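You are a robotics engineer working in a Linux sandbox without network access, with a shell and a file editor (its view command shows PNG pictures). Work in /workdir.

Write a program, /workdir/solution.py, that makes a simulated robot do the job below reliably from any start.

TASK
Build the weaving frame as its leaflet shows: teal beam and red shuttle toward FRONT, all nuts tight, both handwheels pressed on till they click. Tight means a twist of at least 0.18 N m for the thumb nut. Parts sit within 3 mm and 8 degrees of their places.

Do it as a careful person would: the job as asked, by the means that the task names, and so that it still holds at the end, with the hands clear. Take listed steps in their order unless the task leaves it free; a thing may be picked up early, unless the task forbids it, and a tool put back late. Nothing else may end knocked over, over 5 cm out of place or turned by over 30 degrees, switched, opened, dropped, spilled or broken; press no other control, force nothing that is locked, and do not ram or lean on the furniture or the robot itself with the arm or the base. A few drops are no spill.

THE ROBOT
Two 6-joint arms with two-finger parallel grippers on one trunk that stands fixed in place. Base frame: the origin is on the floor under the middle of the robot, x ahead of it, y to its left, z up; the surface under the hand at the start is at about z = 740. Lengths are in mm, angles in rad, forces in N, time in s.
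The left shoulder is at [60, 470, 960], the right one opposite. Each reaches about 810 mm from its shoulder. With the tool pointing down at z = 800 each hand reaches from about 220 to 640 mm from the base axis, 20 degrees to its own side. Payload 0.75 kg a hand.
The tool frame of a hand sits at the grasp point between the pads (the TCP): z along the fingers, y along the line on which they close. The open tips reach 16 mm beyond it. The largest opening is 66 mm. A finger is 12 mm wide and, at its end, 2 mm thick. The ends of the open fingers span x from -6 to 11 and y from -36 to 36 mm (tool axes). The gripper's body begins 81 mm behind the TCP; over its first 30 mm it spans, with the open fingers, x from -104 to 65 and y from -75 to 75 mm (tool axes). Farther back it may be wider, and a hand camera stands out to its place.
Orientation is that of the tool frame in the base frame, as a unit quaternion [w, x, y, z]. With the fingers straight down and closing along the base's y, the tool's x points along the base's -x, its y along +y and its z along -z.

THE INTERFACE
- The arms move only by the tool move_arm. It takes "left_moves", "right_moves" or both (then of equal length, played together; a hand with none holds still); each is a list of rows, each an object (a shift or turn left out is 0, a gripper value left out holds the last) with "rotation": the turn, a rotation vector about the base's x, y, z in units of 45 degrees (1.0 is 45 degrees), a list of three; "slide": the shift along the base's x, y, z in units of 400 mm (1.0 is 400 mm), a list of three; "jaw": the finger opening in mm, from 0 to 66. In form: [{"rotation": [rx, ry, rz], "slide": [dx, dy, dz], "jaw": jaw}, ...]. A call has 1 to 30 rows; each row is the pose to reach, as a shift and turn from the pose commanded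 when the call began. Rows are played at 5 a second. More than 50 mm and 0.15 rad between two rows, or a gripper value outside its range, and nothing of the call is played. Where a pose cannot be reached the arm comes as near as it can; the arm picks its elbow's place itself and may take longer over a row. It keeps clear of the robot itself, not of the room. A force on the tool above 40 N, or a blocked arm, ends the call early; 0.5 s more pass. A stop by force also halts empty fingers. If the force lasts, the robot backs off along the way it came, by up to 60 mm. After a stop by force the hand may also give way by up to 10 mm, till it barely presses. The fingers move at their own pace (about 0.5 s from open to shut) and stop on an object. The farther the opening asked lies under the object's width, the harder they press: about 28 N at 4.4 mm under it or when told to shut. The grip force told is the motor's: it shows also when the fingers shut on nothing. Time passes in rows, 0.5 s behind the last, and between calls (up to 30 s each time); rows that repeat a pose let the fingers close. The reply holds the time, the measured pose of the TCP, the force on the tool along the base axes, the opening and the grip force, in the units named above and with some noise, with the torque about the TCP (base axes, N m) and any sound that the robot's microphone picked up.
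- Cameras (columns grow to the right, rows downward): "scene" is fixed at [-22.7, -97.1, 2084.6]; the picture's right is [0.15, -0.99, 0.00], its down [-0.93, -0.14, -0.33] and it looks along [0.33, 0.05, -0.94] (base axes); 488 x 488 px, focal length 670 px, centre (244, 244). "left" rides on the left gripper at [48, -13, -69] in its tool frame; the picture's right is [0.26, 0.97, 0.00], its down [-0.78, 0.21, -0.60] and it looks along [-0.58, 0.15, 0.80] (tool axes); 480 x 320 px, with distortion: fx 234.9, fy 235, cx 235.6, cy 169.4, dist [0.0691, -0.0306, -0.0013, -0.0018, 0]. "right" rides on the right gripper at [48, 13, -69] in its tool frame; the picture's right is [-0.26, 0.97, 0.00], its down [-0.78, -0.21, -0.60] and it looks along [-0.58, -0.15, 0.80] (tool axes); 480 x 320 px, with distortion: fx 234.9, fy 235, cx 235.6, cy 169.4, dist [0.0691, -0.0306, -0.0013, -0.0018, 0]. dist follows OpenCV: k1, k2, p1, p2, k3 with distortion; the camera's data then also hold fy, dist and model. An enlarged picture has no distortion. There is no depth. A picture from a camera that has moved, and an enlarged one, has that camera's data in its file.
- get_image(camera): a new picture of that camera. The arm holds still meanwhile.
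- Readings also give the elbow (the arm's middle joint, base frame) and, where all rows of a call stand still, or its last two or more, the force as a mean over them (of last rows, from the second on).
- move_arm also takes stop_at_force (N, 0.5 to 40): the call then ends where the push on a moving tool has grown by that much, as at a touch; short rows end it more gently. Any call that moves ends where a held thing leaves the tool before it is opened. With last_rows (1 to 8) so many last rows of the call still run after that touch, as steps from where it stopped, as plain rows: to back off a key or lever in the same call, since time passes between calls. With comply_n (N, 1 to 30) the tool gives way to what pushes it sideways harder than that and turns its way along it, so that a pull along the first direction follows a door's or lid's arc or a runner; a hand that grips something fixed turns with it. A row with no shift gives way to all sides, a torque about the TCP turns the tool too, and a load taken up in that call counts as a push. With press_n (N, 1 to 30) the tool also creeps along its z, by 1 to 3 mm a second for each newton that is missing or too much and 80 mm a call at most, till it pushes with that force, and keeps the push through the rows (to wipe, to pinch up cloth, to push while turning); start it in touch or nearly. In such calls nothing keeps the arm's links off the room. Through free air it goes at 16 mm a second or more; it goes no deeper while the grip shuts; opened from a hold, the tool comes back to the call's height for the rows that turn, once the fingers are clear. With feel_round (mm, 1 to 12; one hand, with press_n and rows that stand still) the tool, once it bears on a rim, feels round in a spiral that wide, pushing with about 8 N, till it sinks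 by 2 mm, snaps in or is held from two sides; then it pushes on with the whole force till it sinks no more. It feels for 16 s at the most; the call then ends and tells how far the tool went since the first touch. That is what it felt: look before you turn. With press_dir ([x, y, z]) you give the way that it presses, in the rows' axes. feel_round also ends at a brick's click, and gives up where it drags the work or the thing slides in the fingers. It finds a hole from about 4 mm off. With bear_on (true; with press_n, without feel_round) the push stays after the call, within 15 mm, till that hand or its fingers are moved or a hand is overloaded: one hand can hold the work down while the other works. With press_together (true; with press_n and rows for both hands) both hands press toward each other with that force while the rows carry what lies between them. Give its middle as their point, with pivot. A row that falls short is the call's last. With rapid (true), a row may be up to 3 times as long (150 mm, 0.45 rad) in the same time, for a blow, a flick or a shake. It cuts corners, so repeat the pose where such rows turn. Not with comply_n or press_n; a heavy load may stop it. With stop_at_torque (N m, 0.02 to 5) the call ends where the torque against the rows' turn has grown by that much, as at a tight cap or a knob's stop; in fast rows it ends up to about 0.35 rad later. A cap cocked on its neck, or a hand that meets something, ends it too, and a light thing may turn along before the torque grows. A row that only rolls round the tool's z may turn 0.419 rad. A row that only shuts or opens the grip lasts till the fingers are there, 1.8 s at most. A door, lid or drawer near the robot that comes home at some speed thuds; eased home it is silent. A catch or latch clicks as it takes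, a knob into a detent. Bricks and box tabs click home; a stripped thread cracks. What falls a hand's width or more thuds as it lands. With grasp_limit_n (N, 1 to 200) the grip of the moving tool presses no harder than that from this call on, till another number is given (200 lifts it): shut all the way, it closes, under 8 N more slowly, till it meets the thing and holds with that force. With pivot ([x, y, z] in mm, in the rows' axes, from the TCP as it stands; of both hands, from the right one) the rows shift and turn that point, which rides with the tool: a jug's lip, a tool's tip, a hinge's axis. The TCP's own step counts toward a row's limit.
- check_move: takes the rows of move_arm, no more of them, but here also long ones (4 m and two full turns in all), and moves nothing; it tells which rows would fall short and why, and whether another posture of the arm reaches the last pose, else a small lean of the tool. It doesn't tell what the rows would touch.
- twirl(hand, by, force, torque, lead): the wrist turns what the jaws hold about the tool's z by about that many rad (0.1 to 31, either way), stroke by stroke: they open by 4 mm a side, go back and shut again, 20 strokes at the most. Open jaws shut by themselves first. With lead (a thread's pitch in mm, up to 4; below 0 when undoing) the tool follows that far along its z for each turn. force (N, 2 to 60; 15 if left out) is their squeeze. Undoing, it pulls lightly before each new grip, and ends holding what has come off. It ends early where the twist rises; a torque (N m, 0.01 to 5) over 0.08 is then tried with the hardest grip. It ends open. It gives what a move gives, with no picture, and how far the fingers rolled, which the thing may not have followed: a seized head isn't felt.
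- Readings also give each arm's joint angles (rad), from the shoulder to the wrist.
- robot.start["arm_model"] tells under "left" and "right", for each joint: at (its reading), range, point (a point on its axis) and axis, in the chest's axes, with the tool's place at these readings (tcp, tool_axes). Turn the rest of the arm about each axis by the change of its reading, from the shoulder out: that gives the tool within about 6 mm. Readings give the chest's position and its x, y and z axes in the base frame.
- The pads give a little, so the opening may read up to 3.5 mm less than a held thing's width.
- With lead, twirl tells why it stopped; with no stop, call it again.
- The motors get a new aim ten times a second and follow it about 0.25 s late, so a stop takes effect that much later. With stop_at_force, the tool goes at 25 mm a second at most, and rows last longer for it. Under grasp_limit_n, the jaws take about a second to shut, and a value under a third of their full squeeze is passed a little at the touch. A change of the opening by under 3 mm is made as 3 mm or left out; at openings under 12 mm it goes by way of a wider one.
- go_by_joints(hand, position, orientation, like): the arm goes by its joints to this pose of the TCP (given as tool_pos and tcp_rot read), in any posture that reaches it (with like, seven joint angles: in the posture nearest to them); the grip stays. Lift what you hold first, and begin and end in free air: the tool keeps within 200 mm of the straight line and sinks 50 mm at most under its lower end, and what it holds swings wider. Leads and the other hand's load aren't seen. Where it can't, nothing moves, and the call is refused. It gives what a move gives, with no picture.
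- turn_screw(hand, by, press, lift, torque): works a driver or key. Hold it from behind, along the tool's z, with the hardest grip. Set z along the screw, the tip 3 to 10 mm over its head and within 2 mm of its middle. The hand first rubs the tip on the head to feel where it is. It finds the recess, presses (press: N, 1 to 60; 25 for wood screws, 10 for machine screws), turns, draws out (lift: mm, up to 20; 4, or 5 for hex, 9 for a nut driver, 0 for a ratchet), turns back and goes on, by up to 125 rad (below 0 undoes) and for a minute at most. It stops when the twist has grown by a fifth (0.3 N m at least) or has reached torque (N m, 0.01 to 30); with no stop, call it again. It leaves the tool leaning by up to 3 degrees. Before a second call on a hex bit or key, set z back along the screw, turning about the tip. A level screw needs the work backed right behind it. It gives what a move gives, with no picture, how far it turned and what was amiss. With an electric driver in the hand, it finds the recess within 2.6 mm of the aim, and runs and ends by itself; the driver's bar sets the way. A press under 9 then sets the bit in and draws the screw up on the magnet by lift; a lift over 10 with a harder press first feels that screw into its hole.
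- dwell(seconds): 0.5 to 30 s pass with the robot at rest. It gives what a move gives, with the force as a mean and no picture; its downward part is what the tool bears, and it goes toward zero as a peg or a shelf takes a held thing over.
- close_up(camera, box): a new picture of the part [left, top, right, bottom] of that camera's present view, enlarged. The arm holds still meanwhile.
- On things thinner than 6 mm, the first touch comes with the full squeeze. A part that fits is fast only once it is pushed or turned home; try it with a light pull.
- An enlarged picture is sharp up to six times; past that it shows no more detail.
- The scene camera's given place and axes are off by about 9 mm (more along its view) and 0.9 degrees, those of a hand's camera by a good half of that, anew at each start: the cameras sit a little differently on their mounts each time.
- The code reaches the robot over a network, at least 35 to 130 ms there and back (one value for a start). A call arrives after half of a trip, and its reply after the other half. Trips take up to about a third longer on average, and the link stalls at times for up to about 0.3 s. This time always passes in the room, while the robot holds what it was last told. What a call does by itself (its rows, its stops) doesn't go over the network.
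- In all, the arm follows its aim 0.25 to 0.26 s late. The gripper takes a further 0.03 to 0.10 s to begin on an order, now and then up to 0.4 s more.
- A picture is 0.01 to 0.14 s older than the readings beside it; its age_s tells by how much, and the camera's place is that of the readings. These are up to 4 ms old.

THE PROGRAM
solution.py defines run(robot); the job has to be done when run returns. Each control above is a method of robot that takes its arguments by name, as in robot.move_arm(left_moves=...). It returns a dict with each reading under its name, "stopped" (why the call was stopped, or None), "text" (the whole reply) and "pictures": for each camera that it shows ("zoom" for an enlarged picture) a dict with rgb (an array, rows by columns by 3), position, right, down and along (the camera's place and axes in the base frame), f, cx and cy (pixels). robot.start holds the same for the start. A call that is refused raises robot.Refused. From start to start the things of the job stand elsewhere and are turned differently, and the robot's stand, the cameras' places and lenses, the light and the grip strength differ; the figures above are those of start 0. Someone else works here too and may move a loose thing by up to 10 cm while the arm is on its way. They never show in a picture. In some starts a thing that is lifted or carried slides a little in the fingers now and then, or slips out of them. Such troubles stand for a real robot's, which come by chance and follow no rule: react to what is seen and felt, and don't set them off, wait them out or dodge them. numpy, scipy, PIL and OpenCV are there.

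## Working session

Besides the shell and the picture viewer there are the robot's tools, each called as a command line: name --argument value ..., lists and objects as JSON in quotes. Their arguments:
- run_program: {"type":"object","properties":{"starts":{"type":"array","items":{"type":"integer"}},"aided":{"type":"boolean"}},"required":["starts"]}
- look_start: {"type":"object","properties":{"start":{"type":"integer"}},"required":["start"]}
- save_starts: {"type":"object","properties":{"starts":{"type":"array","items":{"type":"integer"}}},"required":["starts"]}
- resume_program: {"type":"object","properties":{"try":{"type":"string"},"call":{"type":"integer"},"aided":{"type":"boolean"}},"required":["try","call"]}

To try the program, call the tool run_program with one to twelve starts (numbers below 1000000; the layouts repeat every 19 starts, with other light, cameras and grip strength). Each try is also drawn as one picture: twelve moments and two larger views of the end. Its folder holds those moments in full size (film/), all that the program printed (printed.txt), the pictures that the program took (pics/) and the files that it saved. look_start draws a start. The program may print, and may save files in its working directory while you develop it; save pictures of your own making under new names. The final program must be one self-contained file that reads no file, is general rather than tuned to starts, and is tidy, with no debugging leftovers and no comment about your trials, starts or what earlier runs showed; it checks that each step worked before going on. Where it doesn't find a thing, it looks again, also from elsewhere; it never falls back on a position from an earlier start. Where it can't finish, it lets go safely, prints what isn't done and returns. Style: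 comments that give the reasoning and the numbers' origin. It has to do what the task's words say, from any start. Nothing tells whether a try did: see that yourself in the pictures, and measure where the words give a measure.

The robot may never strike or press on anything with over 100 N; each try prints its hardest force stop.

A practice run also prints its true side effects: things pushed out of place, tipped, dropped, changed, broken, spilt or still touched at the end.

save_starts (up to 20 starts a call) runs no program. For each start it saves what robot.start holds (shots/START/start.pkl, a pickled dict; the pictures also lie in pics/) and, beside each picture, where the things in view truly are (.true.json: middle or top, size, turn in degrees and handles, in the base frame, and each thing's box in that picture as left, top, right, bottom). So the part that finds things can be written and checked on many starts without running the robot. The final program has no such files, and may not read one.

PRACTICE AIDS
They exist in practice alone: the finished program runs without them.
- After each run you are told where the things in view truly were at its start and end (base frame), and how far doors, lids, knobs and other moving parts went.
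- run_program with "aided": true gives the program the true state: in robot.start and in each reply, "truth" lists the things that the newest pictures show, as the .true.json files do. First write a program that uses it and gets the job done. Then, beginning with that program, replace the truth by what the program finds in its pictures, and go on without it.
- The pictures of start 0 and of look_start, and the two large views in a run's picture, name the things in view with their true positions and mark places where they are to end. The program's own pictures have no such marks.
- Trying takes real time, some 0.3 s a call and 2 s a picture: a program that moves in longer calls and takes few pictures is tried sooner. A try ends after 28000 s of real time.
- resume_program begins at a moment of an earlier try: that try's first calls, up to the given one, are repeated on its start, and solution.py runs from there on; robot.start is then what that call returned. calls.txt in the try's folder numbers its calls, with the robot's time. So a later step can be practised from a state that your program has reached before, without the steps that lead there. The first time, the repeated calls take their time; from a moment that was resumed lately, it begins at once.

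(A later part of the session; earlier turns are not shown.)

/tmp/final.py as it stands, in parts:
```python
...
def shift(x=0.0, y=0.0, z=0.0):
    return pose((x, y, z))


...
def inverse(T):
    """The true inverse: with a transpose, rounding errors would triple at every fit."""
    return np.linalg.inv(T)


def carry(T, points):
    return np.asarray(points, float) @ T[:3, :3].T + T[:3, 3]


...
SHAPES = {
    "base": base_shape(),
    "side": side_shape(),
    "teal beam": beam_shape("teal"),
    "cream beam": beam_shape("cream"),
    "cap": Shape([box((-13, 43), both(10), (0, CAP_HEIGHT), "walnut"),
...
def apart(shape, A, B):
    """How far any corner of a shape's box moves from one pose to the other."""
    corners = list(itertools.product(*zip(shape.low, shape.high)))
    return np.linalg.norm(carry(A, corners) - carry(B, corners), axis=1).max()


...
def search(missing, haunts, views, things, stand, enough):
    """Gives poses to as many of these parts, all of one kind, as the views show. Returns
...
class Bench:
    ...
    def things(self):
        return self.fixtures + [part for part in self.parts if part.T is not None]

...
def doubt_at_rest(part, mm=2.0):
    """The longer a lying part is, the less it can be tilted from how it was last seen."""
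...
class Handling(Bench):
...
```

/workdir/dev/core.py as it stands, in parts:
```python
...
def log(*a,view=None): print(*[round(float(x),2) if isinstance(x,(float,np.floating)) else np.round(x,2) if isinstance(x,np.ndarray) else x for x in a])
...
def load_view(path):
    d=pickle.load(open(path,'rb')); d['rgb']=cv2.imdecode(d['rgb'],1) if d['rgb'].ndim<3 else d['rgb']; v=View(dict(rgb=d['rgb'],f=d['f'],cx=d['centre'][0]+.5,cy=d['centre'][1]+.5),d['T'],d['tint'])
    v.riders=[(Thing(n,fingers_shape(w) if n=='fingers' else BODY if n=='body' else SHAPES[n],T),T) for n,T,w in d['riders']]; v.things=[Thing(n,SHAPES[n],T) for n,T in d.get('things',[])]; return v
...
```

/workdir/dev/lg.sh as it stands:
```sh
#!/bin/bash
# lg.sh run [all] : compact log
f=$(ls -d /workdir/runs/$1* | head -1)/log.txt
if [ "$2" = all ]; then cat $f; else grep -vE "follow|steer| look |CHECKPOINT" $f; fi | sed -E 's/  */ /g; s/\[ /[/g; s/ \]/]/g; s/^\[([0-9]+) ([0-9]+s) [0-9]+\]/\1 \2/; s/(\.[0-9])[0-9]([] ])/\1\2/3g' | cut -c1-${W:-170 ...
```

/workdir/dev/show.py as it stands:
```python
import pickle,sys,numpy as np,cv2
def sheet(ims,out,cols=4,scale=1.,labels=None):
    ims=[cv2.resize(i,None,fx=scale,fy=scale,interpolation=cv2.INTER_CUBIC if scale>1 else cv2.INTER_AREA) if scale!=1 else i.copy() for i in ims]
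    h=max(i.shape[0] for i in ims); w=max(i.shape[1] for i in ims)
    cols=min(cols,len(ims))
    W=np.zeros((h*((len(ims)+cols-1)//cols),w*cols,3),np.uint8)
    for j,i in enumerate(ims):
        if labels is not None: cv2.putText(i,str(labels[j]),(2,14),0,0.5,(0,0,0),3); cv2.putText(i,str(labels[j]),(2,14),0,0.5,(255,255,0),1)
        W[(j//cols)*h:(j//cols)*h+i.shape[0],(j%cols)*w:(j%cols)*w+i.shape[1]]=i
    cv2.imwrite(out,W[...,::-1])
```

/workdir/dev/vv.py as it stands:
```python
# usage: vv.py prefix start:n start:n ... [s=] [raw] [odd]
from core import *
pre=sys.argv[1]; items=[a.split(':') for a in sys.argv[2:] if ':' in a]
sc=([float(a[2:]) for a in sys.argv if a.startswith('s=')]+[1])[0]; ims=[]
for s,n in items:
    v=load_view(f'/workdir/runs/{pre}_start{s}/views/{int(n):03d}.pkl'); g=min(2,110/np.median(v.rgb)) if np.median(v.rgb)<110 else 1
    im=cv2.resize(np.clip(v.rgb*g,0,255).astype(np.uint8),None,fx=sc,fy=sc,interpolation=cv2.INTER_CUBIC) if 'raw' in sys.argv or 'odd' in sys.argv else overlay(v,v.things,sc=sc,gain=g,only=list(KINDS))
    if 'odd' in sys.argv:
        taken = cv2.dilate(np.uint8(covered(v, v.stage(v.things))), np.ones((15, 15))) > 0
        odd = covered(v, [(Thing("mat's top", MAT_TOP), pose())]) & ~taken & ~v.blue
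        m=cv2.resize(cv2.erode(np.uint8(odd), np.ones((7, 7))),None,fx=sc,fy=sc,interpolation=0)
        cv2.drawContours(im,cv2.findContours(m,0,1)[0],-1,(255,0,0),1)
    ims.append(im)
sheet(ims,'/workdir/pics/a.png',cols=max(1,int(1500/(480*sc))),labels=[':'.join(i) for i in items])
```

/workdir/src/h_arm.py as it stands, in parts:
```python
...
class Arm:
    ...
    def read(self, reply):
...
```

```bash
cd /workdir/dev; cat > t120.py <<'EOF'
from core import *
import re
for run in sorted(glob.glob('/workdir/runs/06[78]_start*'))[::2]:
    rows=[]
    for p in sorted(glob.glob(run+'/views/*.pkl')):
        d=pickle.load(open(p,'rb'))
        rows.append((int(p[-7:-4]),d['T'],d['tint'],d['f'],d['centre']))
    keys={}
    for n,T,t,f,c in rows: keys.setdefault((round(f,1),round(c[0],1)),[]).append((n,t))
    log_=open(run+'/log.txt').read()
    who={int(m.group(1)):m.group(2) for m in re.finditer(r'#(\d+) (?:look )?(left|right)',log_)}
    for arm in('left','right'):
        v=[(n,t) for n,T,t,f,c in rows if who.get(n)==arm]
        if not v: continue
        t=np.log(np.array([x[1] for x in v])); m=np.median(t,0); d=np.abs(t-m).max(1)
        print(run[-12:],arm,len(v),np.exp(m).round(2),'dev p50 %.3f p90 %.3f'%tuple(np.percentile(d,[50,90])),[(v[k][0],round(d[k],2)) for k in np.argsort(-d)[:5]])
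EOF
grep -m5 '#1[0-9]' ../runs/068_start125/log.txt; sed -n 318,357p ../src/h_arm.py; python t120.py
```

```text
[33 38s 33] #10 look right True [ 3.2 -2.4 -1.6  1.5 -1.3  0.9] 3 4.43
[35 42s 36] #11 look right True [-0.2 -1.4 -0.8  0.8 -0.8  1. ] 2 1.89
[37 44s 38] #12 look right True [ 0.1  0.1 -0.7 -1.8  2.4  0.2] 1 2.6
[39 47s 41] #13 look right True [ 0.3  0.   0.9  0.7 -0.5  0.2] 2 1.17
[41 50s 43] #14 look right True [ 0.2 -0.3  0.3  2.   2.1  0.5] 1 1.01
        log('  slid', by, gone, held, self.force)  #DEV
        self.ease()
        return held

    def grip(self, opening):
        self.emptied = False
        return self.play([self.aim], jaw=opening)

    def shoot(self, box=WHOLE_PICTURE):
        """An enlarged picture has no distortion, so even the whole view is taken as one."""
        return self.listen(self.robot.close_up(camera=self.name, box=list(box)))["pictures"]["zoom"]

    def look(self, picture=None):
        """A view from where the hand is, placed by the mat's grid where it shows. Every
        such view also improves the arm's calibration."""
        picture = self.shoot() if picture is None else picture
        # The camera's given pose is finer than the joint readings, which are rounded.
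        self.q = joints_for(self.side, camera_pose(picture) @ inverse(nominal_mount(self.side)))
        view = View(picture, self.model.camera(self.q), self.tint)
        self.tint, expected = view.tint, view.T
        spread = self.model.camera_doubt(self.q)
        unsure = np.trace(spread[:3, :3]) > 2.0 ** 2  # then it may be half a cell off
        doubt = trace_grid(view, 25 * spread) if np.trace(spread[3:, 3:]) < 0.012 ** 2 else None
        if doubt is None and unsure:
            view.T = guess_from_grid(view)
            doubt = trace_grid(view, np.diag([10.0 ** 2] * 3 + [0.05 ** 2] * 3))
        if doubt is not None and unsure:
            count_cells(view, expected, spread + doubt)
        miss = gap(expected, view.T)
        view.placed = doubt is not None and miss @ np.linalg.solve(spread + doubt, miss) < 120
        if view.placed:
            self.model.learn(self.q, view.T, doubt)
            expected = self.model.camera(self.q)
            share = POSTURE_DOUBT @ np.linalg.inv(POSTURE_DOUBT + doubt)
            self.bias = nudge(expected, share @ gap(expected, view.T)) @ inverse(expected)
        view.T = self.bias @ self.model.camera(self.q)
        view.riders = self.riders(self.tool) + self.other.riders(self.other.tool)
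        view.riders.append((Thing("body", BODY), self.other.tool))
        log('look', self.name, view.placed, np.round(miss * [1, 1, 1, 1e3, 1e3, 1e3], 1), doubt is not None and round(float(miss @ np.linalg.solve(spread + doubt, miss))), np.trace(spread[:3, :3]) ** .5, view=view)  #DEV
        return view
067_start112 left 93 [0.95 0.98 1.08] dev p50 0.009 p90 0.017 [(69, np.float64(0.03)), (37, np.float64(0.03)), (5, np.float64(0.02)), (68, np.float64(0.02)), (38, np.float64(0.02))]
067_start112 right 90 [0.94 0.98 1.08] dev p50 0.009 p90 0.023 [(17, np.float64(0.03)), (12, np.float64(0.03)), (148, np.float64(0.03)), (55, np.float64(0.03)), (52, np.float64(0.03))]
067_start114 left 120 [0.99 1.   1.01] dev p50 0.008 p90 0.025 [(22, np.float64(0.05)), (25, np.float64(0.04)), (47, np.float64(0.04)), (26, np.float64(0.04)), (8, np.float64(0.04))]
067_start114 right 87 [0.97 1.   1.03] dev p50 0.015 p90 0.024 [(154, np.float64(0.05)), (49, np.float64(0.04)), (155, np.float64(0.03)), (50, np.float64(0.03)), (120, np.float64(0.03))]
067_start116 left 90 [1.01 1.   0.99] dev p50 0.008 p90 0.020 [(72, np.float64(0.03)), (74, np.float64(0.03)), (25, np.float64(0.03)), (17, np.float64(0.03)), (8, np.float64(0.03))]
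067_start116 right 87 [1.01 0.99 1.  ] dev p50 0.011 p90 0.026 [(109, np.float64(0.04)), (118, np.float64(0.04)), (47, np.float64(0.04)), (59, np.float64(0.03)), (110, np.float64(0.03))]
067_start118 left 113 [0.93 1.   1.07] dev p50 0.007 p90 0.015 [(95, np.float64(0.03)), (96, np.float64(0.02)), (97, np.float64(0.02)), (98, np.float64(0.02)), (153, np.float64(0.02))]
067_start118 right 103 [0.91 0.99 1.1 ] dev p50 0.010 p90 0.020 [(50, np.float64(0.03)), (47, np.float64(0.03)), (49, np.float64(0.03)), (48, np.float64(0.03)), (30, np.float64(0.03))]
067_start120 left 101 [0.97 0.99 1.04] dev p50 0.007 p90 0.018 [(8, np.float64(0.04)), (25, np.float64(0.04)), (5, np.float64(0.03)), (28, np.float64(0.03)), (26, np.float64(0.03))]
067_start120 right 106 [0.96 1.   1.04] dev p50 0.007 p90 0.028 [(50, np.float64(0.04)), (49, np.float64(0.04)), (11, np.float64(0.04)), (48, np.float64(0.04)), (67, np.float64(0.03))]
067_start122 left 153 [0.98 0.99 1.03] dev p50 0.010 p90 0.023 [(189, np.float64(0.06)), (79, np.float64(0.04)), (76, np.float64(0.04)), (78, np.float64(0.03)), (77, np.float64(0.03))]
067_start122 right 91 [0.94 1.   1.06] dev p50 0.010 p90 0.020 [(44, np.float64(0.04)), (37, np.float64(0.04)), (80, np.float64(0.04)), (81, np.float64(0.03)), (56, np.float64(0.03))]
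068_start124 left 129 [0.95 1.   1.06] dev p50 0.008 p90 0.020 [(8, np.float64(0.05)), (24, np.float64(0.05)), (42, np.float64(0.04)), (21, np.float64(0.03)), (5, np.float64(0.03))]
068_start124 right 105 [0.96 1.   1.04] dev p50 0.013 p90 0.025 [(71, np.float64(0.04)), (169, np.float64(0.03)), (193, np.float64(0.03)), (166, np.float64(0.03)), (167, np.float64(0.03))]
068_start126 left 152 [0.94 0.99 1.07] dev p50 0.010 p90 0.023 [(34, np.float64(0.05)), (35, np.float64(0.04)), (124, np.float64(0.04)), (33, np.float64(0.04)), (74, np.float64(0.03))]
068_start126 right 56 [0.9  1.   1.09] dev p50 0.012 p90 0.029 [(36, np.float64(0.05)), (37, np.float64(0.04)), (14, np.float64(0.04)), (13, np.float64(0.03)), (190, np.float64(0.03))]
068_start128 left 266 [0.98 1.01 1.01] dev p50 0.009 p90 0.024 [(32, np.float64(0.06)), (34, np.float64(0.06)), (119, np.float64(0.05)), (33, np.float64(0.05)), (25, np.float64(0.04))]
068_start128 right 200 [0.94 1.02 1.05] dev p50 0.007 p90 0.018 [(36, np.float64(0.04)), (35, np.float64(0.03)), (281, np.float64(0.03)), (39, np.float64(0.03)), (37, np.float64(0.03))]
068_start130 left 136 [0.97 0.98 1.04] dev p50 0.009 p90 0.027 [(100, np.float64(0.05)), (97, np.float64(0.05)), (101, np.float64(0.05)), (98, np.float64(0.05)), (99, np.float64(0.05))]
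068_start130 right 48 [0.91 0.99 1.09] dev p50 0.008 p90 0.023 [(35, np.float64(0.05)), (14, np.float64(0.03)), (36, np.float64(0.03)), (41, np.float64(0.03)), (38, np.float64(0.02))]
068_start132 left 66 [0.99 1.   1.01] dev p50 0.006 p90 0.016 [(22, np.float64(0.02)), (17, np.float64(0.02)), (131, np.float64(0.02)), (77, np.float64(0.02)), (60, np.float64(0.02))]
068_start132 right 136 [0.95 1.01 1.04] dev p50 0.011 p90 0.022 [(48, np.float64(0.05)), (153, np.float64(0.03)), (92, np.float64(0.03)), (151, np.float64(0.03)), (49, np.float64(0.03))]
068_start134 left 123 [0.97 0.98 1.05] dev p50 0.008 p90 0.019 [(75, np.float64(0.05)), (25, np.float64(0.04)), (26, np.float64(0.04)), (20, np.float64(0.04)), (8, np.float64(0.04))]
068_start134 right 76 [0.96 0.99 1.06] dev p50 0.009 p90 0.023 [(13, np.float64(0.05)), (16, np.float64(0.05)), (12, np.float64(0.04)), (50, np.float64(0.04)), (14, np.float64(0.04))]
```

```bash
cd /workdir/dev; cat > t121.py <<'EOF'
from core import *
import re
for run in sorted(glob.glob('/workdir/runs/06[2478]_start*')):
    log_=open(run+'/log.txt').read()
    who={int(m.group(1)):m.group(2) for m in re.finditer(r'#(\d+) (?:look )?(left|right)',log_)}
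    rows=[(int(p[-7:-4]),pickle.load(open(p,'rb'))['tint']) for p in sorted(glob.glob(run+'/views/*.pkl'))]
    for arm in('left','right'):
        v=[(n,t) for n,t in rows if who.get(n)==arm]
        if not v: continue
        t=np.log(np.array([x[1] for x in v])); m=np.median(t,0); d=np.abs(t-m).max(1)
        if d.max()>0.065: print(run[-12:],arm,len(v),np.exp(m).round(2),[(v[k][0],float(round(d[k],2))) for k in np.argsort(-d)[:8] if d[k]>0.06], 'first',d[0].round(2))
EOF
python t121.py; grep -n "PALETTE\b" ../src/b_*.py | head; sed -n 1,25p ../src/b_solids.py
```

```text
/062_start88 left 121 [1.06 1.   0.94] [(112, 0.21), (111, 0.21), (115, 0.18), (116, 0.18), (119, 0.18), (114, 0.17), (20, 0.17), (113, 0.16)] first 0.01
064_start108 right 282 [0.97 1.   1.04] [(41, 0.08), (40, 0.07), (89, 0.07)] first 0.01
068_start125 left 245 [1.04 1.   0.96] [(133, 0.19), (95, 0.07)] first 0.01
068_start125 right 227 [1.01 1.02 0.97] [(11, 0.1), (43, 0.07)] first 0.01
068_start129 left 148 [1.   1.02 0.98] [(177, 0.15)] first 0.01
068_start129 right 45 [1.04 1.   0.96] [(45, 0.11), (44, 0.11), (43, 0.1), (11, 0.08), (65, 0.08), (66, 0.07)] first 0.01
../src/b_solids.py:17:PALETTE = np.array(list(COLOURS.values()), float)

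# ======================================================================================
# Shapes. Every thing is a set of convex solids, which serve to predict the edges in a
# picture, to tell what hides what, and to keep the hands clear.
# ======================================================================================

# Colours of upward faces, read from pictures whose colour cast was taken out on the mat.
COLOURS = {
    "mat": (92, 117, 148), "wood": (212, 180, 130), "board": (204, 161, 111),
    "walnut": (152, 112, 84), "brass": (175, 139, 62), "teal": (73, 158, 161),
    "cream": (235, 235, 218), "red": (147, 55, 57), "black": (66, 65, 63),
    "hole": (44, 34, 27), "steel": (200, 200, 200), "label": (98, 158, 158),
    "mirror": (125, 110, 90), "table": (204, 176, 130), "finger": (50, 48, 45),
    "tongue": (152, 112, 84),
}
MATERIALS = list(COLOURS)
PALETTE = np.array(list(COLOURS.values()), float)


class Solid:
    """A convex solid lofted through rings that have the same number of corners."""

    def __init__(self, rings, material):
        rings = np.array(rings, float)
        count, n = rings.shape[:2]
```

```bash
cd /workdir/dev; for r in ../runs/06[2478]_start*; do b=$(basename $r); grep -E "MOVE (nut|cap|side|wheel) " $r/log.txt | grep -E "to \[ *[-0-9.]+ +[-0-9.]+ +[-0-9.]+ *\]" | awk -v b=$b '{s=$0; sub(/.*to \[/,"",s); sub(/\].*/,"",s); n=split(s,a," "); if (a[3]>15) print b, $1, $5, $6, $7, s}'; done | awk '{print $3}' | sort | uniq -c;  for r in ../runs/06[2478]_start*; do b=$(basename $r); grep -E "MOVE (nut|cap|side|wheel) " $r/log.txt | grep -E "to \[ *[-0-9.]+ +[-0-9.]+ +[-0-9.]+ *\]" | awk -v b=$b '{s=$0; sub(/.*to \[/,"",s); sub(/\].*/,"",s); n=split(s,a," "); if (a[3]>15) print b, $1, $5, $6, $7, s}'; done
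```

```text
     12 cap
     31 nut
     10 side
      5 wheel
062_start88 [757 nut left 4.58 -67.54 -47.03  15.78
062_start89 [123 side left 6.68 -23.55  -5.52  16.07
062_start89 [769 nut left 4.45 -89.04 101.68  15.75
062_start89 [916 nut left 4.45 -79.87 104.48  15.95
062_start90 [396 cap left 5.14 -70.01 -14.29  22.1 
062_start90 [771 nut left 4.83 -70.89 -21.08  16.02
062_start93 [155 side left 4.36 -30.86  49.24  16.02
062_start94 [747 nut right 4.57 -44.6   13.36  15.56
062_start95 [717 nut left 4.63 -108.     33.75   15.59
062_start95 [861 nut left 4.52 -80.41   6.62  15.89
062_start96 [426 cap left 4.4 -73.09  24.41  22.06
062_start96 [792 nut left 5.46 -86.58 -24.25  16.2 
062_start96 [1070 wheel right 12.73 -134.  -150.    23.4
062_start97 [510 cap left 4.52 -70.02  36.28  21.91
062_start98 [725 nut left 4.53 -107.21   21.87   16.39
062_start98 [849 nut left 4.52 -112.34   19.78   15.56
062_start99 [139 side left 4.36 -20.34  77.19  16.17
064_start100 [704 cap right 15.05 -112.54   12.01   25.78
064_start100 [712 cap right 14.4 -101.43    5.52   25.81
064_start101 [913 nut left 4.49 -70.52  62.1   15.99
064_start104 [718 nut left 4.58 -109.1     1.39   15.97
064_start105 [438 cap left 5.5 -91.36  37.47  21.84
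064_start105 [790 nut left 4.47 -87.18  35.69  15.35
064_start106 [754 nut left 4.43 -91.64   6.25  15.82
064_start107 [1025 wheel right 9.83 -39.69   6.4   23.82
064_start108 [129 side left 6.78 -22.65  -6.31  16.13
064_start108 [591 cap left 17.01 -88.31  99.16  26.01
064_start109 [1091 wheel left 8.39 -134.  -220.    23.4
064_start109 [1380 wheel left 8.09 -134.  -220.    23.4
067_start112 [145 side left 4.38 -11.13  40.65  15.92
067_start114 [720 nut left 4.5 -59.56  10.93  15.9 
067_start114 [843 nut left 4.47 -63.75   8.91  16.07
067_start114 [856 nut left 4.46 -83.11  11.61  15.99
067_start115 [526 cap left 4.41 -88.36  38.7   22.  
067_start115 [863 nut left 4.52 -108.3    55.57   15.73
067_start116 [136 side left 5.45  50.55 -39.16  15.89
067_start117 [790 nut left 4.57 -74.52  14.36  15.78
067_start117 [916 nut left 4.69 -73.7   15.42  15.98
067_start118 [142 side left 4.34 -4.86 69.99 16.25
067_start118 [841 nut left 6.06 -54.66  28.42  15.54
067_start120 [501 cap left 15.23 -98.55 106.46  25.8 
067_start120 [539 cap right 23.59 -89.07  61.39  25.8 
067_start120 [796 nut left 4.77 -103.15   91.21   15.21
067_start120 [902 nut left 5.13 -62.53  73.98  15.77
067_start122 [908 nut left 5.7 -28.49   5.57  15.57
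067_start123 [743 nut left 4.53 -75.1  -21.73  16.06
068_start124 [917 nut left 4.52 -98.09  33.34  16.41
068_start124 [1162 wheel right 16.8 -134.  -150.    23.4
068_start125 [818 nut left 4.49 -75.53  10.88  16.17
068_start125 [838 nut left 4.51 -67.53   8.4   16.1 
068_start127 [133 side left 6.78 -24.16  -8.53  16.29
068_start127 [605 cap left 19.03 -91.88  86.06  26.09
068_start128 [784 nut left 4.66 -39.64 -16.25  16.06
068_start131 [148 side left 4.43 -13.91  41.15  15.99
068_start133 [739 nut left 4.67 -114.64   44.32   15.61
068_start133 [850 nut left 4.75 -114.97   44.44   15.56
068_start134 [470 cap left 4.36 -69.82  45.04  22.03
068_start135 [130 side left 5.62  50.39 -39.34  15.85
```

```bash
cd /workdir/dev; cat > t122.py <<'EOF'
from core import *
import re
_log=log
def log(*a,**k): pass
class H:
    rng=np.random.default_rng(0)
    measure=Handling.measure
def run_measure(part,view,things,spread,tries=12):
    h=H(); h.things=things
    got=[]
    global log
    def log(*a,**k): got.append(a)
    T=part.T; h.measure([part],[view],spread,tries,-1); new=part.T; part.T=T
    return got[-1][5],new
out=[]
for run in sorted(glob.glob('/workdir/runs/06[2478]_start*')):
    lines=open(run+'/log.txt').read().splitlines(); n=None; seen=0
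    for l in lines:
        m=re.search(r'#(\d+) look',l)
        if m: n=int(m.group(1))
        m=re.search(r'measure (nut|cap) 1 tries (\d+) ([-\d.]+)',l)
        if not m or seen>=5: continue
        d=pickle.load(open(f'{run}/views/{n:03d}.pkl','rb'))
        base=[T for nm,T in d['things'] if nm=='base']
        if not base or any(r[0]==m.group(1) for r in d['riders']): continue
        ks=[k for k,(nm,T) in enumerate(d['things']) if nm==m.group(1) and (np.abs(carry(inverse(base[0])@T,SHAPES[nm].middle)[:2])<52).all()]
        if not ks: continue
        v=load_view(f'{run}/views/{n:03d}.pkl'); part=v.things[ks[0]]
        if np.linalg.norm(part.middle-v.T[:3,3])>190: continue
        seen+=1
        true,T=run_measure(part,v,v.things,doubt_at_rest(part))
        nulls=[]; keep=part.T
        for a in np.arange(6)*np.pi/3:
            P=shift(33*np.cos(a),33*np.sin(a))@keep
            if (np.abs(carry(inverse(base[0])@P,part.shape.middle)[:2])>(40,46)).any(): continue
            part.T=P; nulls.append(run_measure(part,v,v.things,doubt_at_rest(part))[0])
        part.T=keep
        print(run[-12:],n,m.group(1),'logged',m.group(3),'now %.2f'%true,'moved %.1f'%apart(part.shape,T,keep),'nulls',np.round(nulls,2),flush=True)
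EOF
time python t122.py
```

```text
  measure nut 1 tries 6 0.64 [ 0.29 -0.29 -0.07 -7.39  5.86  0.07]Traceback (most recent call last):
  File "/workdir/dev/t122.py", line 31, in <module>
    true,T=run_measure(part,v,v.things,doubt_at_rest(part))
           ~~~~~~~~~~~^^^^^^^^^^^^^^^^^^^^^^^^^^^^^^^^^^^^^
  File "/workdir/dev/t122.py", line 14, in run_measure
    return got[-1][5],new
           ~~~^^^^
IndexError: list index out of range

real	0m0.597s
user	0m0.753s
sys	0m0.048s
```

```bash
cd /workdir/dev; sed -i 's/^import re$/import re, core/; s/^    global log$//; s/^    def log(\*a,\*\*k): got.append(a)/    core.log=lambda *a,**k: got.append(a)/' t122.py; time python t122.py
```

```text
/062_start88 124 nut logged 0.64 now 0.64 moved 0.5 nulls [0.06 0.06 0.07 0.04]
/062_start88 125 nut logged 0.65 now 0.65 moved 0.1 nulls [0.08 0.06 0.1  0.07]
/062_start89 127 nut logged 0.74 now 0.74 moved 2.2 nulls [0.28 0.08 0.11 0.22 0.16 0.1 ]
/062_start89 128 nut logged 0.61 now 0.61 moved 0.3 nulls [0.07 0.08 0.12 0.18 0.14 0.08]
/062_start89 147 nut logged 0.72 now 0.71 moved 1.6 nulls [0.2  0.11 0.14 0.12 0.12]
/062_start89 148 nut logged 0.53 now 0.53 moved 0.5 nulls [0.15 0.07 0.1  0.13 0.17]
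/062_start90 76 cap logged 0.67 now 0.68 moved 1.2 nulls [0.14 0.01 0.2  0.14 0.09]
/062_start90 77 cap logged 0.68 now 0.68 moved 0.9 nulls [ 0.13  0.12  0.16  0.01 -0.  ]
/062_start90 124 nut logged 0.59 now 0.59 moved 1.6 nulls [0.13 0.11 0.1  0.12]
/062_start90 125 nut logged 0.64 now 0.64 moved 0.9 nulls [0.11 0.09 0.1  0.11]
/062_start94 126 nut logged 0.66 now 0.66 moved 1.0 nulls [0.1  0.11 0.13 0.17 0.22 0.11]
/062_start94 127 nut logged 0.55 now 0.55 moved 0.2 nulls [0.09 0.07 0.09 0.25 0.18 0.14]
/062_start95 116 nut logged 0.7 now 0.69 moved 1.1 nulls [0.1  0.15 0.18 0.14 0.1 ]
/062_start95 117 nut logged 0.55 now 0.55 moved 0.6 nulls [0.12 0.07 0.16 0.07 0.08]
/062_start95 134 nut logged 0.64 now 0.66 moved 1.4 nulls [0.25 0.24 0.17 0.14]
/062_start95 135 nut logged 0.66 now 0.66 moved 0.5 nulls [0.08 0.1  0.08 0.07]
/062_start96 84 cap logged 0.75 now 0.74 moved 3.0 nulls [ 0.27 -0.06  0.15  0.13  0.32  0.17]
/062_start96 85 cap logged 0.73 now 0.73 moved 0.6 nulls [ 0.32 -0.02  0.    0.19]
/062_start96 136 nut logged 0.74 now 0.75 moved 1.1 nulls [0.29 0.05 0.08 0.13]
/062_start96 137 nut logged 0.5 now 0.50 moved 0.4 nulls [0.08 0.09 0.05 0.11]
/062_start97 101 cap logged 0.63 now 0.63 moved 2.4 nulls [0.15 0.2  0.06 0.1  0.26 0.2 ]
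/062_start97 102 cap logged 0.66 now 0.66 moved 1.8 nulls [-0.03  0.25  0.22 -0.04  0.17  0.12]
/062_start98 115 nut logged 0.7 now 0.69 moved 1.5 nulls [0.19 0.07 0.12 0.14]
/062_start98 116 nut logged 0.71 now 0.71 moved 1.0 nulls [0.06 0.08 0.08 0.05]
/062_start98 131 nut logged 0.73 now 0.73 moved 2.0 nulls [0.09 0.07 0.09 0.26]
/062_start98 132 nut logged 0.7 now 0.70 moved 0.5 nulls [0.05 0.1  0.04 0.08]
064_start101 140 nut logged 0.67 now 0.67 moved 1.2 nulls [0.19 0.05 0.06 0.06]
064_start101 141 nut logged 0.55 now 0.55 moved 0.5 nulls [0.16 0.04 0.04 0.07]
064_start104 117 nut logged 0.56 now 0.57 moved 1.1 nulls [0.07 0.08 0.12]
064_start104 118 nut logged 0.5 now 0.50 moved 0.3 nulls [0.1  0.13 0.21 0.24 0.14]
064_start105 84 cap logged 0.75 now 0.64 moved 2.5 nulls [0.18 0.21 0.1  0.32 0.03 0.21]
064_start105 85 cap logged 0.67 now 0.67 moved 0.5 nulls [0.3  0.24 0.2  0.15 0.27 0.22]
064_start105 135 nut logged 0.6 now 0.61 moved 1.3 nulls [0.07 0.04 0.05 0.08 0.06 0.06]
064_start105 136 nut logged 0.58 now 0.58 moved 0.3 nulls [0.17 0.12 0.11 0.1  0.13 0.17]
064_start106 126 nut logged 0.72 now 0.71 moved 1.2 nulls [0.1  0.06 0.04 0.23 0.07 0.11]
064_start106 127 nut logged 0.57 now 0.57 moved 0.2 nulls [0.09 0.06 0.04 0.04 0.17 0.09]
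064_start108 104 cap logged 0.57 now 0.50 moved 1.6 nulls [ 0.17  0.05 -0.12  0.24]
064_start108 105 cap logged 0.69 now 0.72 moved 3.0 nulls [ 0.01 -0.01 -0.1  -0.06 -0.02]
067_start114 114 nut logged 0.68 now 0.68 moved 1.1 nulls [0.21 0.05 0.06 0.05 0.06 0.04]
067_start114 115 nut logged 0.56 now 0.56 moved 0.4 nulls [0.12 0.09 0.06 0.06 0.09]
067_start114 135 nut logged 0.69 now 0.63 moved 1.2 nulls [0.14 0.08 0.06 0.2  0.06 0.06]
067_start114 136 nut logged 0.65 now 0.65 moved 0.4 nulls [0.04 0.05 0.13 0.18 0.07 0.05]
067_start115 94 cap logged 0.76 now 0.75 moved 1.4 nulls [ 0.03  0.16  0.2  -0.    0.    0.11]
067_start115 95 cap logged 0.73 now 0.73 moved 1.1 nulls [0.27 0.19 0.16 0.08 0.04 0.22]
067_start115 139 nut logged 0.64 now 0.64 moved 1.4 nulls [0.09 0.06 0.11 0.1  0.06]
067_start115 140 nut logged 0.7 now 0.70 moved 0.6 nulls [0.12 0.09 0.15 0.14 0.12]
067_start117 138 nut logged 0.64 now 0.63 moved 0.9 nulls [0.08 0.09 0.14 0.25]
067_start117 139 nut logged 0.55 now 0.55 moved 0.4 nulls [0.05 0.12 0.08 0.16]
067_start117 156 nut logged 0.62 now 0.62 moved 1.0 nulls [0.05 0.09 0.11 0.11]
067_start117 157 nut logged 0.58 now 0.58 moved 0.5 nulls [0.05 0.09 0.07 0.19]
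067_start118 154 nut logged 0.69 now 0.69 moved 0.9 nulls [0.28 0.04 0.04 0.16 0.15]
067_start118 155 nut logged 0.59 now 0.59 moved 0.3 nulls [0.1  0.09 0.12 0.18 0.16]
067_start120 89 cap logged 0.69 now 0.69 moved 2.0 nulls [ 0.04 -0.08  0.23  0.01  0.13]
067_start120 90 cap logged 0.63 now 0.58 moved 0.5 nulls [ 0.07 -0.04  0.18  0.06  0.15]
067_start120 97 cap logged 0.56 now 0.51 moved 0.4 nulls [ 0.07 -0.06  0.16]
067_start120 98 cap logged 0.56 now 0.56 moved 1.2 nulls [-0.05  0.04  0.34]
067_start120 134 nut logged 0.65 now 0.65 moved 1.0 nulls [0.07 0.07 0.06]
067_start122 189 nut logged 0.77 now 0.77 moved 0.3 nulls [0.16 0.1  0.12 0.15 0.12 0.09]
067_start122 190 nut logged 0.63 now 0.63 moved 0.5 nulls [0.11 0.58 0.11 0.09 0.2  0.09]
067_start123 117 nut logged 0.54 now 0.54 moved 0.6 nulls [0.11 0.07 0.06 0.07]
067_start123 118 nut logged 0.61 now 0.61 moved 0.4 nulls [0.16 0.04 0.04 0.07]
068_start124 158 nut logged 0.64 now 0.64 moved 1.5 nulls [0.1  0.08 0.06 0.21 0.08 0.08]
068_start124 159 nut logged 0.68 now 0.68 moved 0.5 nulls [0.07 0.04 0.04 0.08 0.06 0.11]
068_start125 134 nut logged 0.49 now 0.48 moved 1.0 nulls [0.04 0.02 0.04 0.1  0.04 0.03]
068_start127 99 cap logged 0.65 now 0.50 moved 0.9 nulls [ 0.2   0.18 -0.04  0.2 ]
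068_start127 100 cap logged 0.46 now 0.46 moved 1.3 nulls [ 0.01 -0.18  0.07  0.04]
068_start128 124 nut logged 0.61 now 0.64 moved 1.5 nulls [0.08 0.22 0.19 0.16 0.12 0.08]
068_start128 125 nut logged 0.46 now 0.46 moved 0.8 nulls [0.07 0.07 0.17 0.08 0.08 0.1 ]
068_start128 128 nut logged 0.41 now 0.41 moved 0.3 nulls [0.07 0.09 0.15 0.09 0.07 0.1 ]
068_start133 119 nut logged 0.56 now 0.56 moved 0.9 nulls [0.05 0.05 0.08 0.06]
068_start133 120 nut logged 0.58 now 0.58 moved 0.3 nulls [0.06 0.08 0.15 0.09]
068_start133 135 nut logged 0.52 now 0.51 moved 1.3 nulls [0.06 0.08 0.08 0.06]
068_start133 136 nut logged 0.57 now 0.57 moved 0.5 nulls [0.06 0.1  0.09]
068_start134 90 cap logged 0.69 now 0.67 moved 1.2 nulls [ 0.02  0.19  0.15 -0.02  0.18  0.3 ]
068_start134 91 cap logged 0.57 now 0.57 moved 0.8 nulls [ 0.2   0.1   0.11  0.16 -0.    0.22]
real	0m54.368s
user	0m54.261s
sys	0m0.200s
```

```bash
cd /workdir/dev; grep -h "MAT_HALF =\|TABLE_Z =\|^BOARD\|LEAFLET =" ../src/*.py; grep -H "found \(cap\|nut\)" ../runs/0[56]*_start*/log.txt | awk '{s=$0; sub(/.*found /,"",s); gsub(/[\[\]]/," ",s); split(s,a," "); f=$1; sub(/.*runs\//,"",f); sub(/\/log.txt:/," ",f); if (a[4]<-340) print f, a[1],a[2],a[3],a[4],a[5]}' | head -50; W=170 ./lg.sh 068_start127 all | awk '$1>=628 && $1<=650' | cut -c1-120
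```

```text
BOARD, SIDE_HEIGHT, CAP_HEIGHT, NUT_HEIGHT, STUD_TOP = 16.0, 45.0, 12.0, 17.0, 82.0
064_start100 [552 cap 0.52 -94.5 -423.8 -8.4
064_start100 [697 cap 0.72 -210.4 -362.5 1.9
064_start100 [755 cap 0.54 -211.2 -349.7 -5.3
067_start122 [78 cap 0.58 -146.4 -421.5 -2.4
067_start122 [78 cap 0.57 55.4 -426.2 -7.2
067_start122 [100 cap 0.52 -73. -424.5 -5.4
068_start127 [640 cap 0.6 -84.3 -388.5 6.
068_start127 [686 cap 0.63 2.3 -418.4 1.6
068_start127 [722 cap 0.52 -4.6 -425.4 -7.6
068_start127 [746 cap 0.59 -7.3 -420.8 -0.6
068_start127 [804 cap 0.62 107.2 -424.5 -9.7
068_start127 [842 cap 0.53 -128.5 -423.6 -9.3
068_start127 [1016 cap 0.58 -30.1 -417.5 3.8
068_start127 [1068 cap 0.64 104.4 -423. -4.
068_start127 [1168 cap 0.61 20.7 -422.2 -5.8
068_start127 [1173 cap 0.51 -95.6 -424. -6.4
628 914s #100 look right True [0.5 -0.6 -0. 1.2 1.1 -0.2] 1 0.55
628 914s measure cap 1 tries 12 0.46 [0.43 -0.5 0.1 -43.5 -11.3 1.9]
628 914s TROUBLE the cap is not where it was 
628 914s CHECKPOINT 628
631 919s follow right 11 [1.08 0.12 3.0 4.5 -0.4 -6.9] [-3.8 -5.5 -1.6]
632 919s #101 look right True [0.3 0.1 0.2 -0.9 -1.3 0.8] 2 0.55
632 919s frame 0.8 [-0.57 0.18 0.1 -2.5 7.8 1.8]
632 919s measure base 8 tries 0 0.77 [0.31 0.0 0.0 -0.0 0.1 -1.4]
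633 921s follow right 4 [-0.24 -0.76 -2.1 -1.2 -2.4 5.2] [4.8 7.1 1.2]
634 921s #102 look right True [0.5 0.1 0.3 -0.7 0.1 0.4] 1 0.55
635 928s follow right 29 [0.46 0.08 -0.4 6.1 -0.1 0.4] [3.1 4.2 -1.2]
636 928s #103 look right True [0.1 -0.3 -0.2 -0.3 -0.2 0.3] 1 0.55
637 932s follow right 11 [0.94 -0.46 -0.2 -1.0 -2.5 0.3] [-4.8 -3.8 -0.1]
638 932s #104 look right True [0.2 -0. -0.1 -0.3 -1. -0.3] 1 0.55
639 938s follow right 18 [-2.12 2.39 0.0 8.3 -2.3 0.3] [2.3 4.4 -0.5]
640 938s #105 look right True [-0.2 -0.5 -0.2 1.7 -1.4 1.5] 1 0.56
640 938s found cap 0.6 [-84.3 -388.5 6.] [0.25 -0.33 0.9] -140
641 949s follow right 16 [0.34 -1.12 -2.6 -7.3 7.2 1.5] [4. -0.0 -1.5]
642 949s #106 look right True [-0. -0.2 -0.3 0.4 -3.7 0.3] 2 0.56
643 955s follow right 26 [-1.06 -0.68 -0.7 7.0 15.6 -8.8] [2.9 0.9 -1.]
644 955s #107 look right True [0.4 -0.1 -0.4 1. 0.8 -1.1] 2 0.58
645 969s follow right 23 [1.93 1.77 2.4 -11. 4.6 8.7] [1.5 -0.8 -2.5]
646 972s follow left 14 [-0.55 -0.18 0.9 3.0 -1.0 -3.8] [-2.3 4.5 -0.8]
647 972s #108 look left True [0.4 0.2 0.1 0.2 0.8 0.6] 1 0.58
648 984s follow left 14 [0.73 0.21 -0.6 -3.8 1.4 2.5] [1.5 -1.6 1.5]
649 988s follow right 16 [-0.74 -0.75 0.7 1.5 -6.9 1.6] [-6.5 -6.3 -0.6]
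650 988s #109 look right True [0.2 0. -0. -0.2 0.1 -0.2] 0 0.55
```

```bash
cd /workdir/dev; grep -h "MAT_HALF" ../src/b_*.py ../src/e_*.py ../src/f_*.py| head -4; grep -n "table" ../src/b_things.py ../src/f_room.py | head; python vv.py 068 127:105 127:106 127:107 127:109 s=1.3
```

```text
TABLE_Z, MAT_HALF, GRID_HALF = -9.0, np.array([169.0, 359.2]), np.array([160, 350])
    solids = [box(both(MAT_HALF[0]), both(MAT_HALF[1]), (TABLE_Z, 0), "mat"),
        beyond = (np.abs(grid @ turn(EZ * yaw)[:2, :2]) - MAT_HALF).max(-1)
    return best[1] if best[0] * cell ** 2 > 0.08 * 4 * MAT_HALF.prod() else None
../src/b_things.py:85:    "table": Shape([box((-205, 420), (-420, 560), (-40, TABLE_Z), "table")]),
../src/f_room.py:31:         for name, shape in SHAPES.items() if name not in ("mat", "table")}
../src/f_room.py:55:        # A cupboard stands by the table's right end, and the arms' plate before its front.
```

View /workdir/pics/a.png

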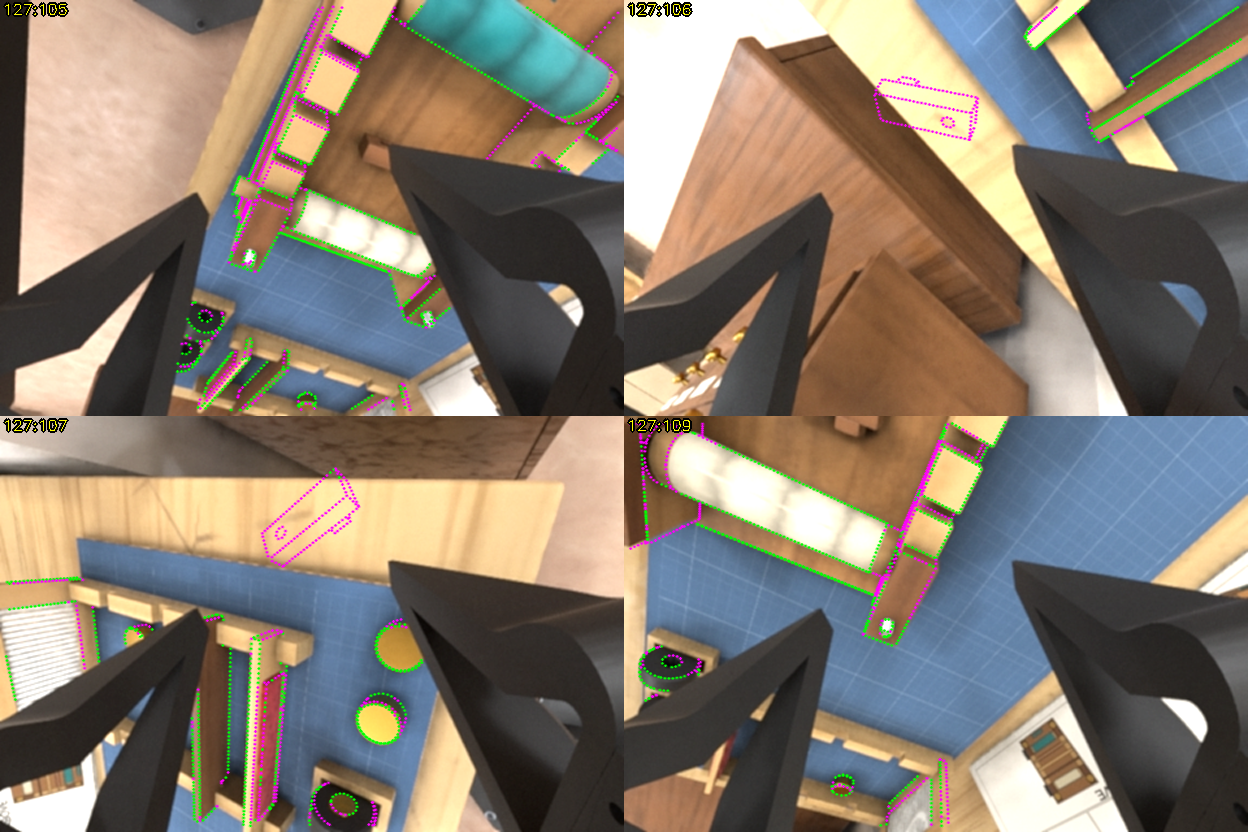

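```bash
cd /workdir; grep -n "def from_above" -A16 src/e_locate.py; sed -n 1,45p src/b_things.py; cat dev/ed.py; cat dev/t107.py | head -40
```

```text
12:def from_above(view, z, low, high, cell, image):
13-    """The image as it would lie on the level z: rows count x and columns y."""
14-    x, y = (np.arange(a, b, cell) for a, b in zip(low, high))
15-    points = np.stack(np.broadcast_arrays(x[:, None], y[None, :], z), -1)
16-    pixels = view.project(points)
17-    return view.colours(pixels, image), view.holds(pixels, 1) & (view.depth(points) > 1)
18-
19-
20-def on_level(view, pixels, z):
21-    rays = view.rays(pixels)
22-    return view.T[:3, 3] + rays * (z - view.T[2, 3]) / np.minimum(rays[:, 2:], -1e-3)
23-
24-
25-def find_mat(pictures, height):
26-    """The mat's rough pose in the robot's frame: the rectangle that holds most of what is
27-    blue in any of the scene camera's pictures."""
28-    cell, low, high, blue = 5.0, np.array([50.0, -750.0]), np.array([950.0, 750.0]), 0

# The kit's sizes were measured in close pictures. The mat's frame has its origin in the
# middle of the mat's top, with x away from the robot; the base's x points away from FRONT.
TABLE_Z, MAT_HALF, GRID_HALF = -9.0, np.array([169.0, 359.2]), np.array([160, 350])
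BOARD, SIDE_HEIGHT, CAP_HEIGHT, NUT_HEIGHT, STUD_TOP = 16.0, 45.0, 12.0, 17.0, 82.0
STUD_X, STUD_Y = 95.0, 70.0
BEAM_X, STICK_X = 66.0, 30.0
SLOTS = [(0.0, 4.5, 17.0), (STICK_X, 3.5, 33.0), (BEAM_X, 6.5, 25.0)]  # x, half width, floor


def base_shape():
    def ring(inset, z):
        return [(a * (115 - inset), b * (86 - inset), z)
                for a, b in ((-1, -1), (1, -1), (1, 1), (-1, 1))]

    solids = [Solid([ring(0, 0), ring(0, BOARD - 1.2), ring(0.3, BOARD - 0.5), ring(1, BOARD)],
                    "board"), box((-108.8, -95), both(25), (BOARD, BOARD + 0.1), "label")]
    for x, y in itertools.product(both(STUD_X), both(STUD_Y)):
        solids += [lathe(2, [(BOARD, 2.9), (69, 2.9)], "mirror", (x, y, 0), 12),
                   lathe(2, [(69, 3), (STUD_TOP - 1, 3), (STUD_TOP, 2.1)], "steel", (x, y, 0), 12)]
    return Shape(solids)


def side_shape():
    limits = sorted([(x * s + w * t, floor if t < 0 else SIDE_HEIGHT)
                     for x, w, floor in SLOTS for s in {1, 1 - 2 * (x > 0)} for t in (-1, 1)])
    limits = [(-110, SIDE_HEIGHT)] + limits + [(110, 0)]
    solids = [box(both(110), both(10), (0, SLOTS[0][2]), "wood")]
    solids += [box((a, b), both(10), (SLOTS[0][2], top), "wood")
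               for (a, top), (b, _) in zip(limits, limits[1:]) if top > SLOTS[0][2]]
    return Shape(solids + [bore(x, SIDE_HEIGHT) for x in both(STUD_X)])


def bore(x, height):
    """A hole shows as a dark disc on both faces."""
    return lathe(2, [(-0.03, 3.6), (height + 0.03, 3.6)], "hole", (x, 0, 0), 12)


def beam_shape(colour):
    return Shape([lathe(1, [(-50, 14.6), (50, 14.6)], colour),
                  lathe(1, [(-59, 14), (59, 14)], "wood"),
                  lathe(1, [(-93.5, 6), (81, 6)], "wood")])


def slat_shape(half, height, drop, material, *more):
def _p(f): return f if f.startswith('/') else '/workdir/src/'+f+('' if f.endswith('.py') else '.py')
def sub(f,a,b,n=1):
    f=_p(f); s=open(f).read(); assert a in s,(f,a); open(f,'w').write(s.replace(a,b,n))
def between(f,a,b,new):
    f=_p(f); s=open(f).read(); i=s.index(a); j=s.index(b,i) if b else len(s); open(f,'w').write(s[:i]+new+s[j:])
from t94 import *
run='/workdir/runs/064_start100'
print(sorted(int(os.path.basename(f)[:-4]) for f in glob.glob(run+'/state/*.pkl'))[:20])
b=full(run+'/state/509.pkl')
import re
L=open(run+'/log.txt').read().split('\n')
ns=[int(g.group(2)) for l in L for g in [re.search(r'^\[(\d+) .*#(\d+)\s+look',l)] if g and 490<int(g.group(1))<552]
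V=[load_view(f'{run}/views/{k:03d}.pkl') for k in ns]
cap=[p for p in b.loose if p.name=='cap'][0]; cap.T=None
print(ns)
for k in (3,5,8,len(V)):
    t=time.time(); h=search([cap],[],V[:k],b.things,b.arms[0].model.stand(),0.6); print(k,h,cap.T is not None,time.time()-t)
    if cap.T is not None: break
pickle.dump(cap.T,open('/tmp/cap100.pkl','wb'))
m=b.best_move(False) or b.best_move(True)
print(m and (m.cost,m.arm.name,m.grasp[:3,2],m.width,m.seat), b.arms[0].shoulder)
sheet([overlay(v,b.things,sc=1,only=['cap']) for v in V[:6]],'/workdir/pics/a.png',cols=3)
```

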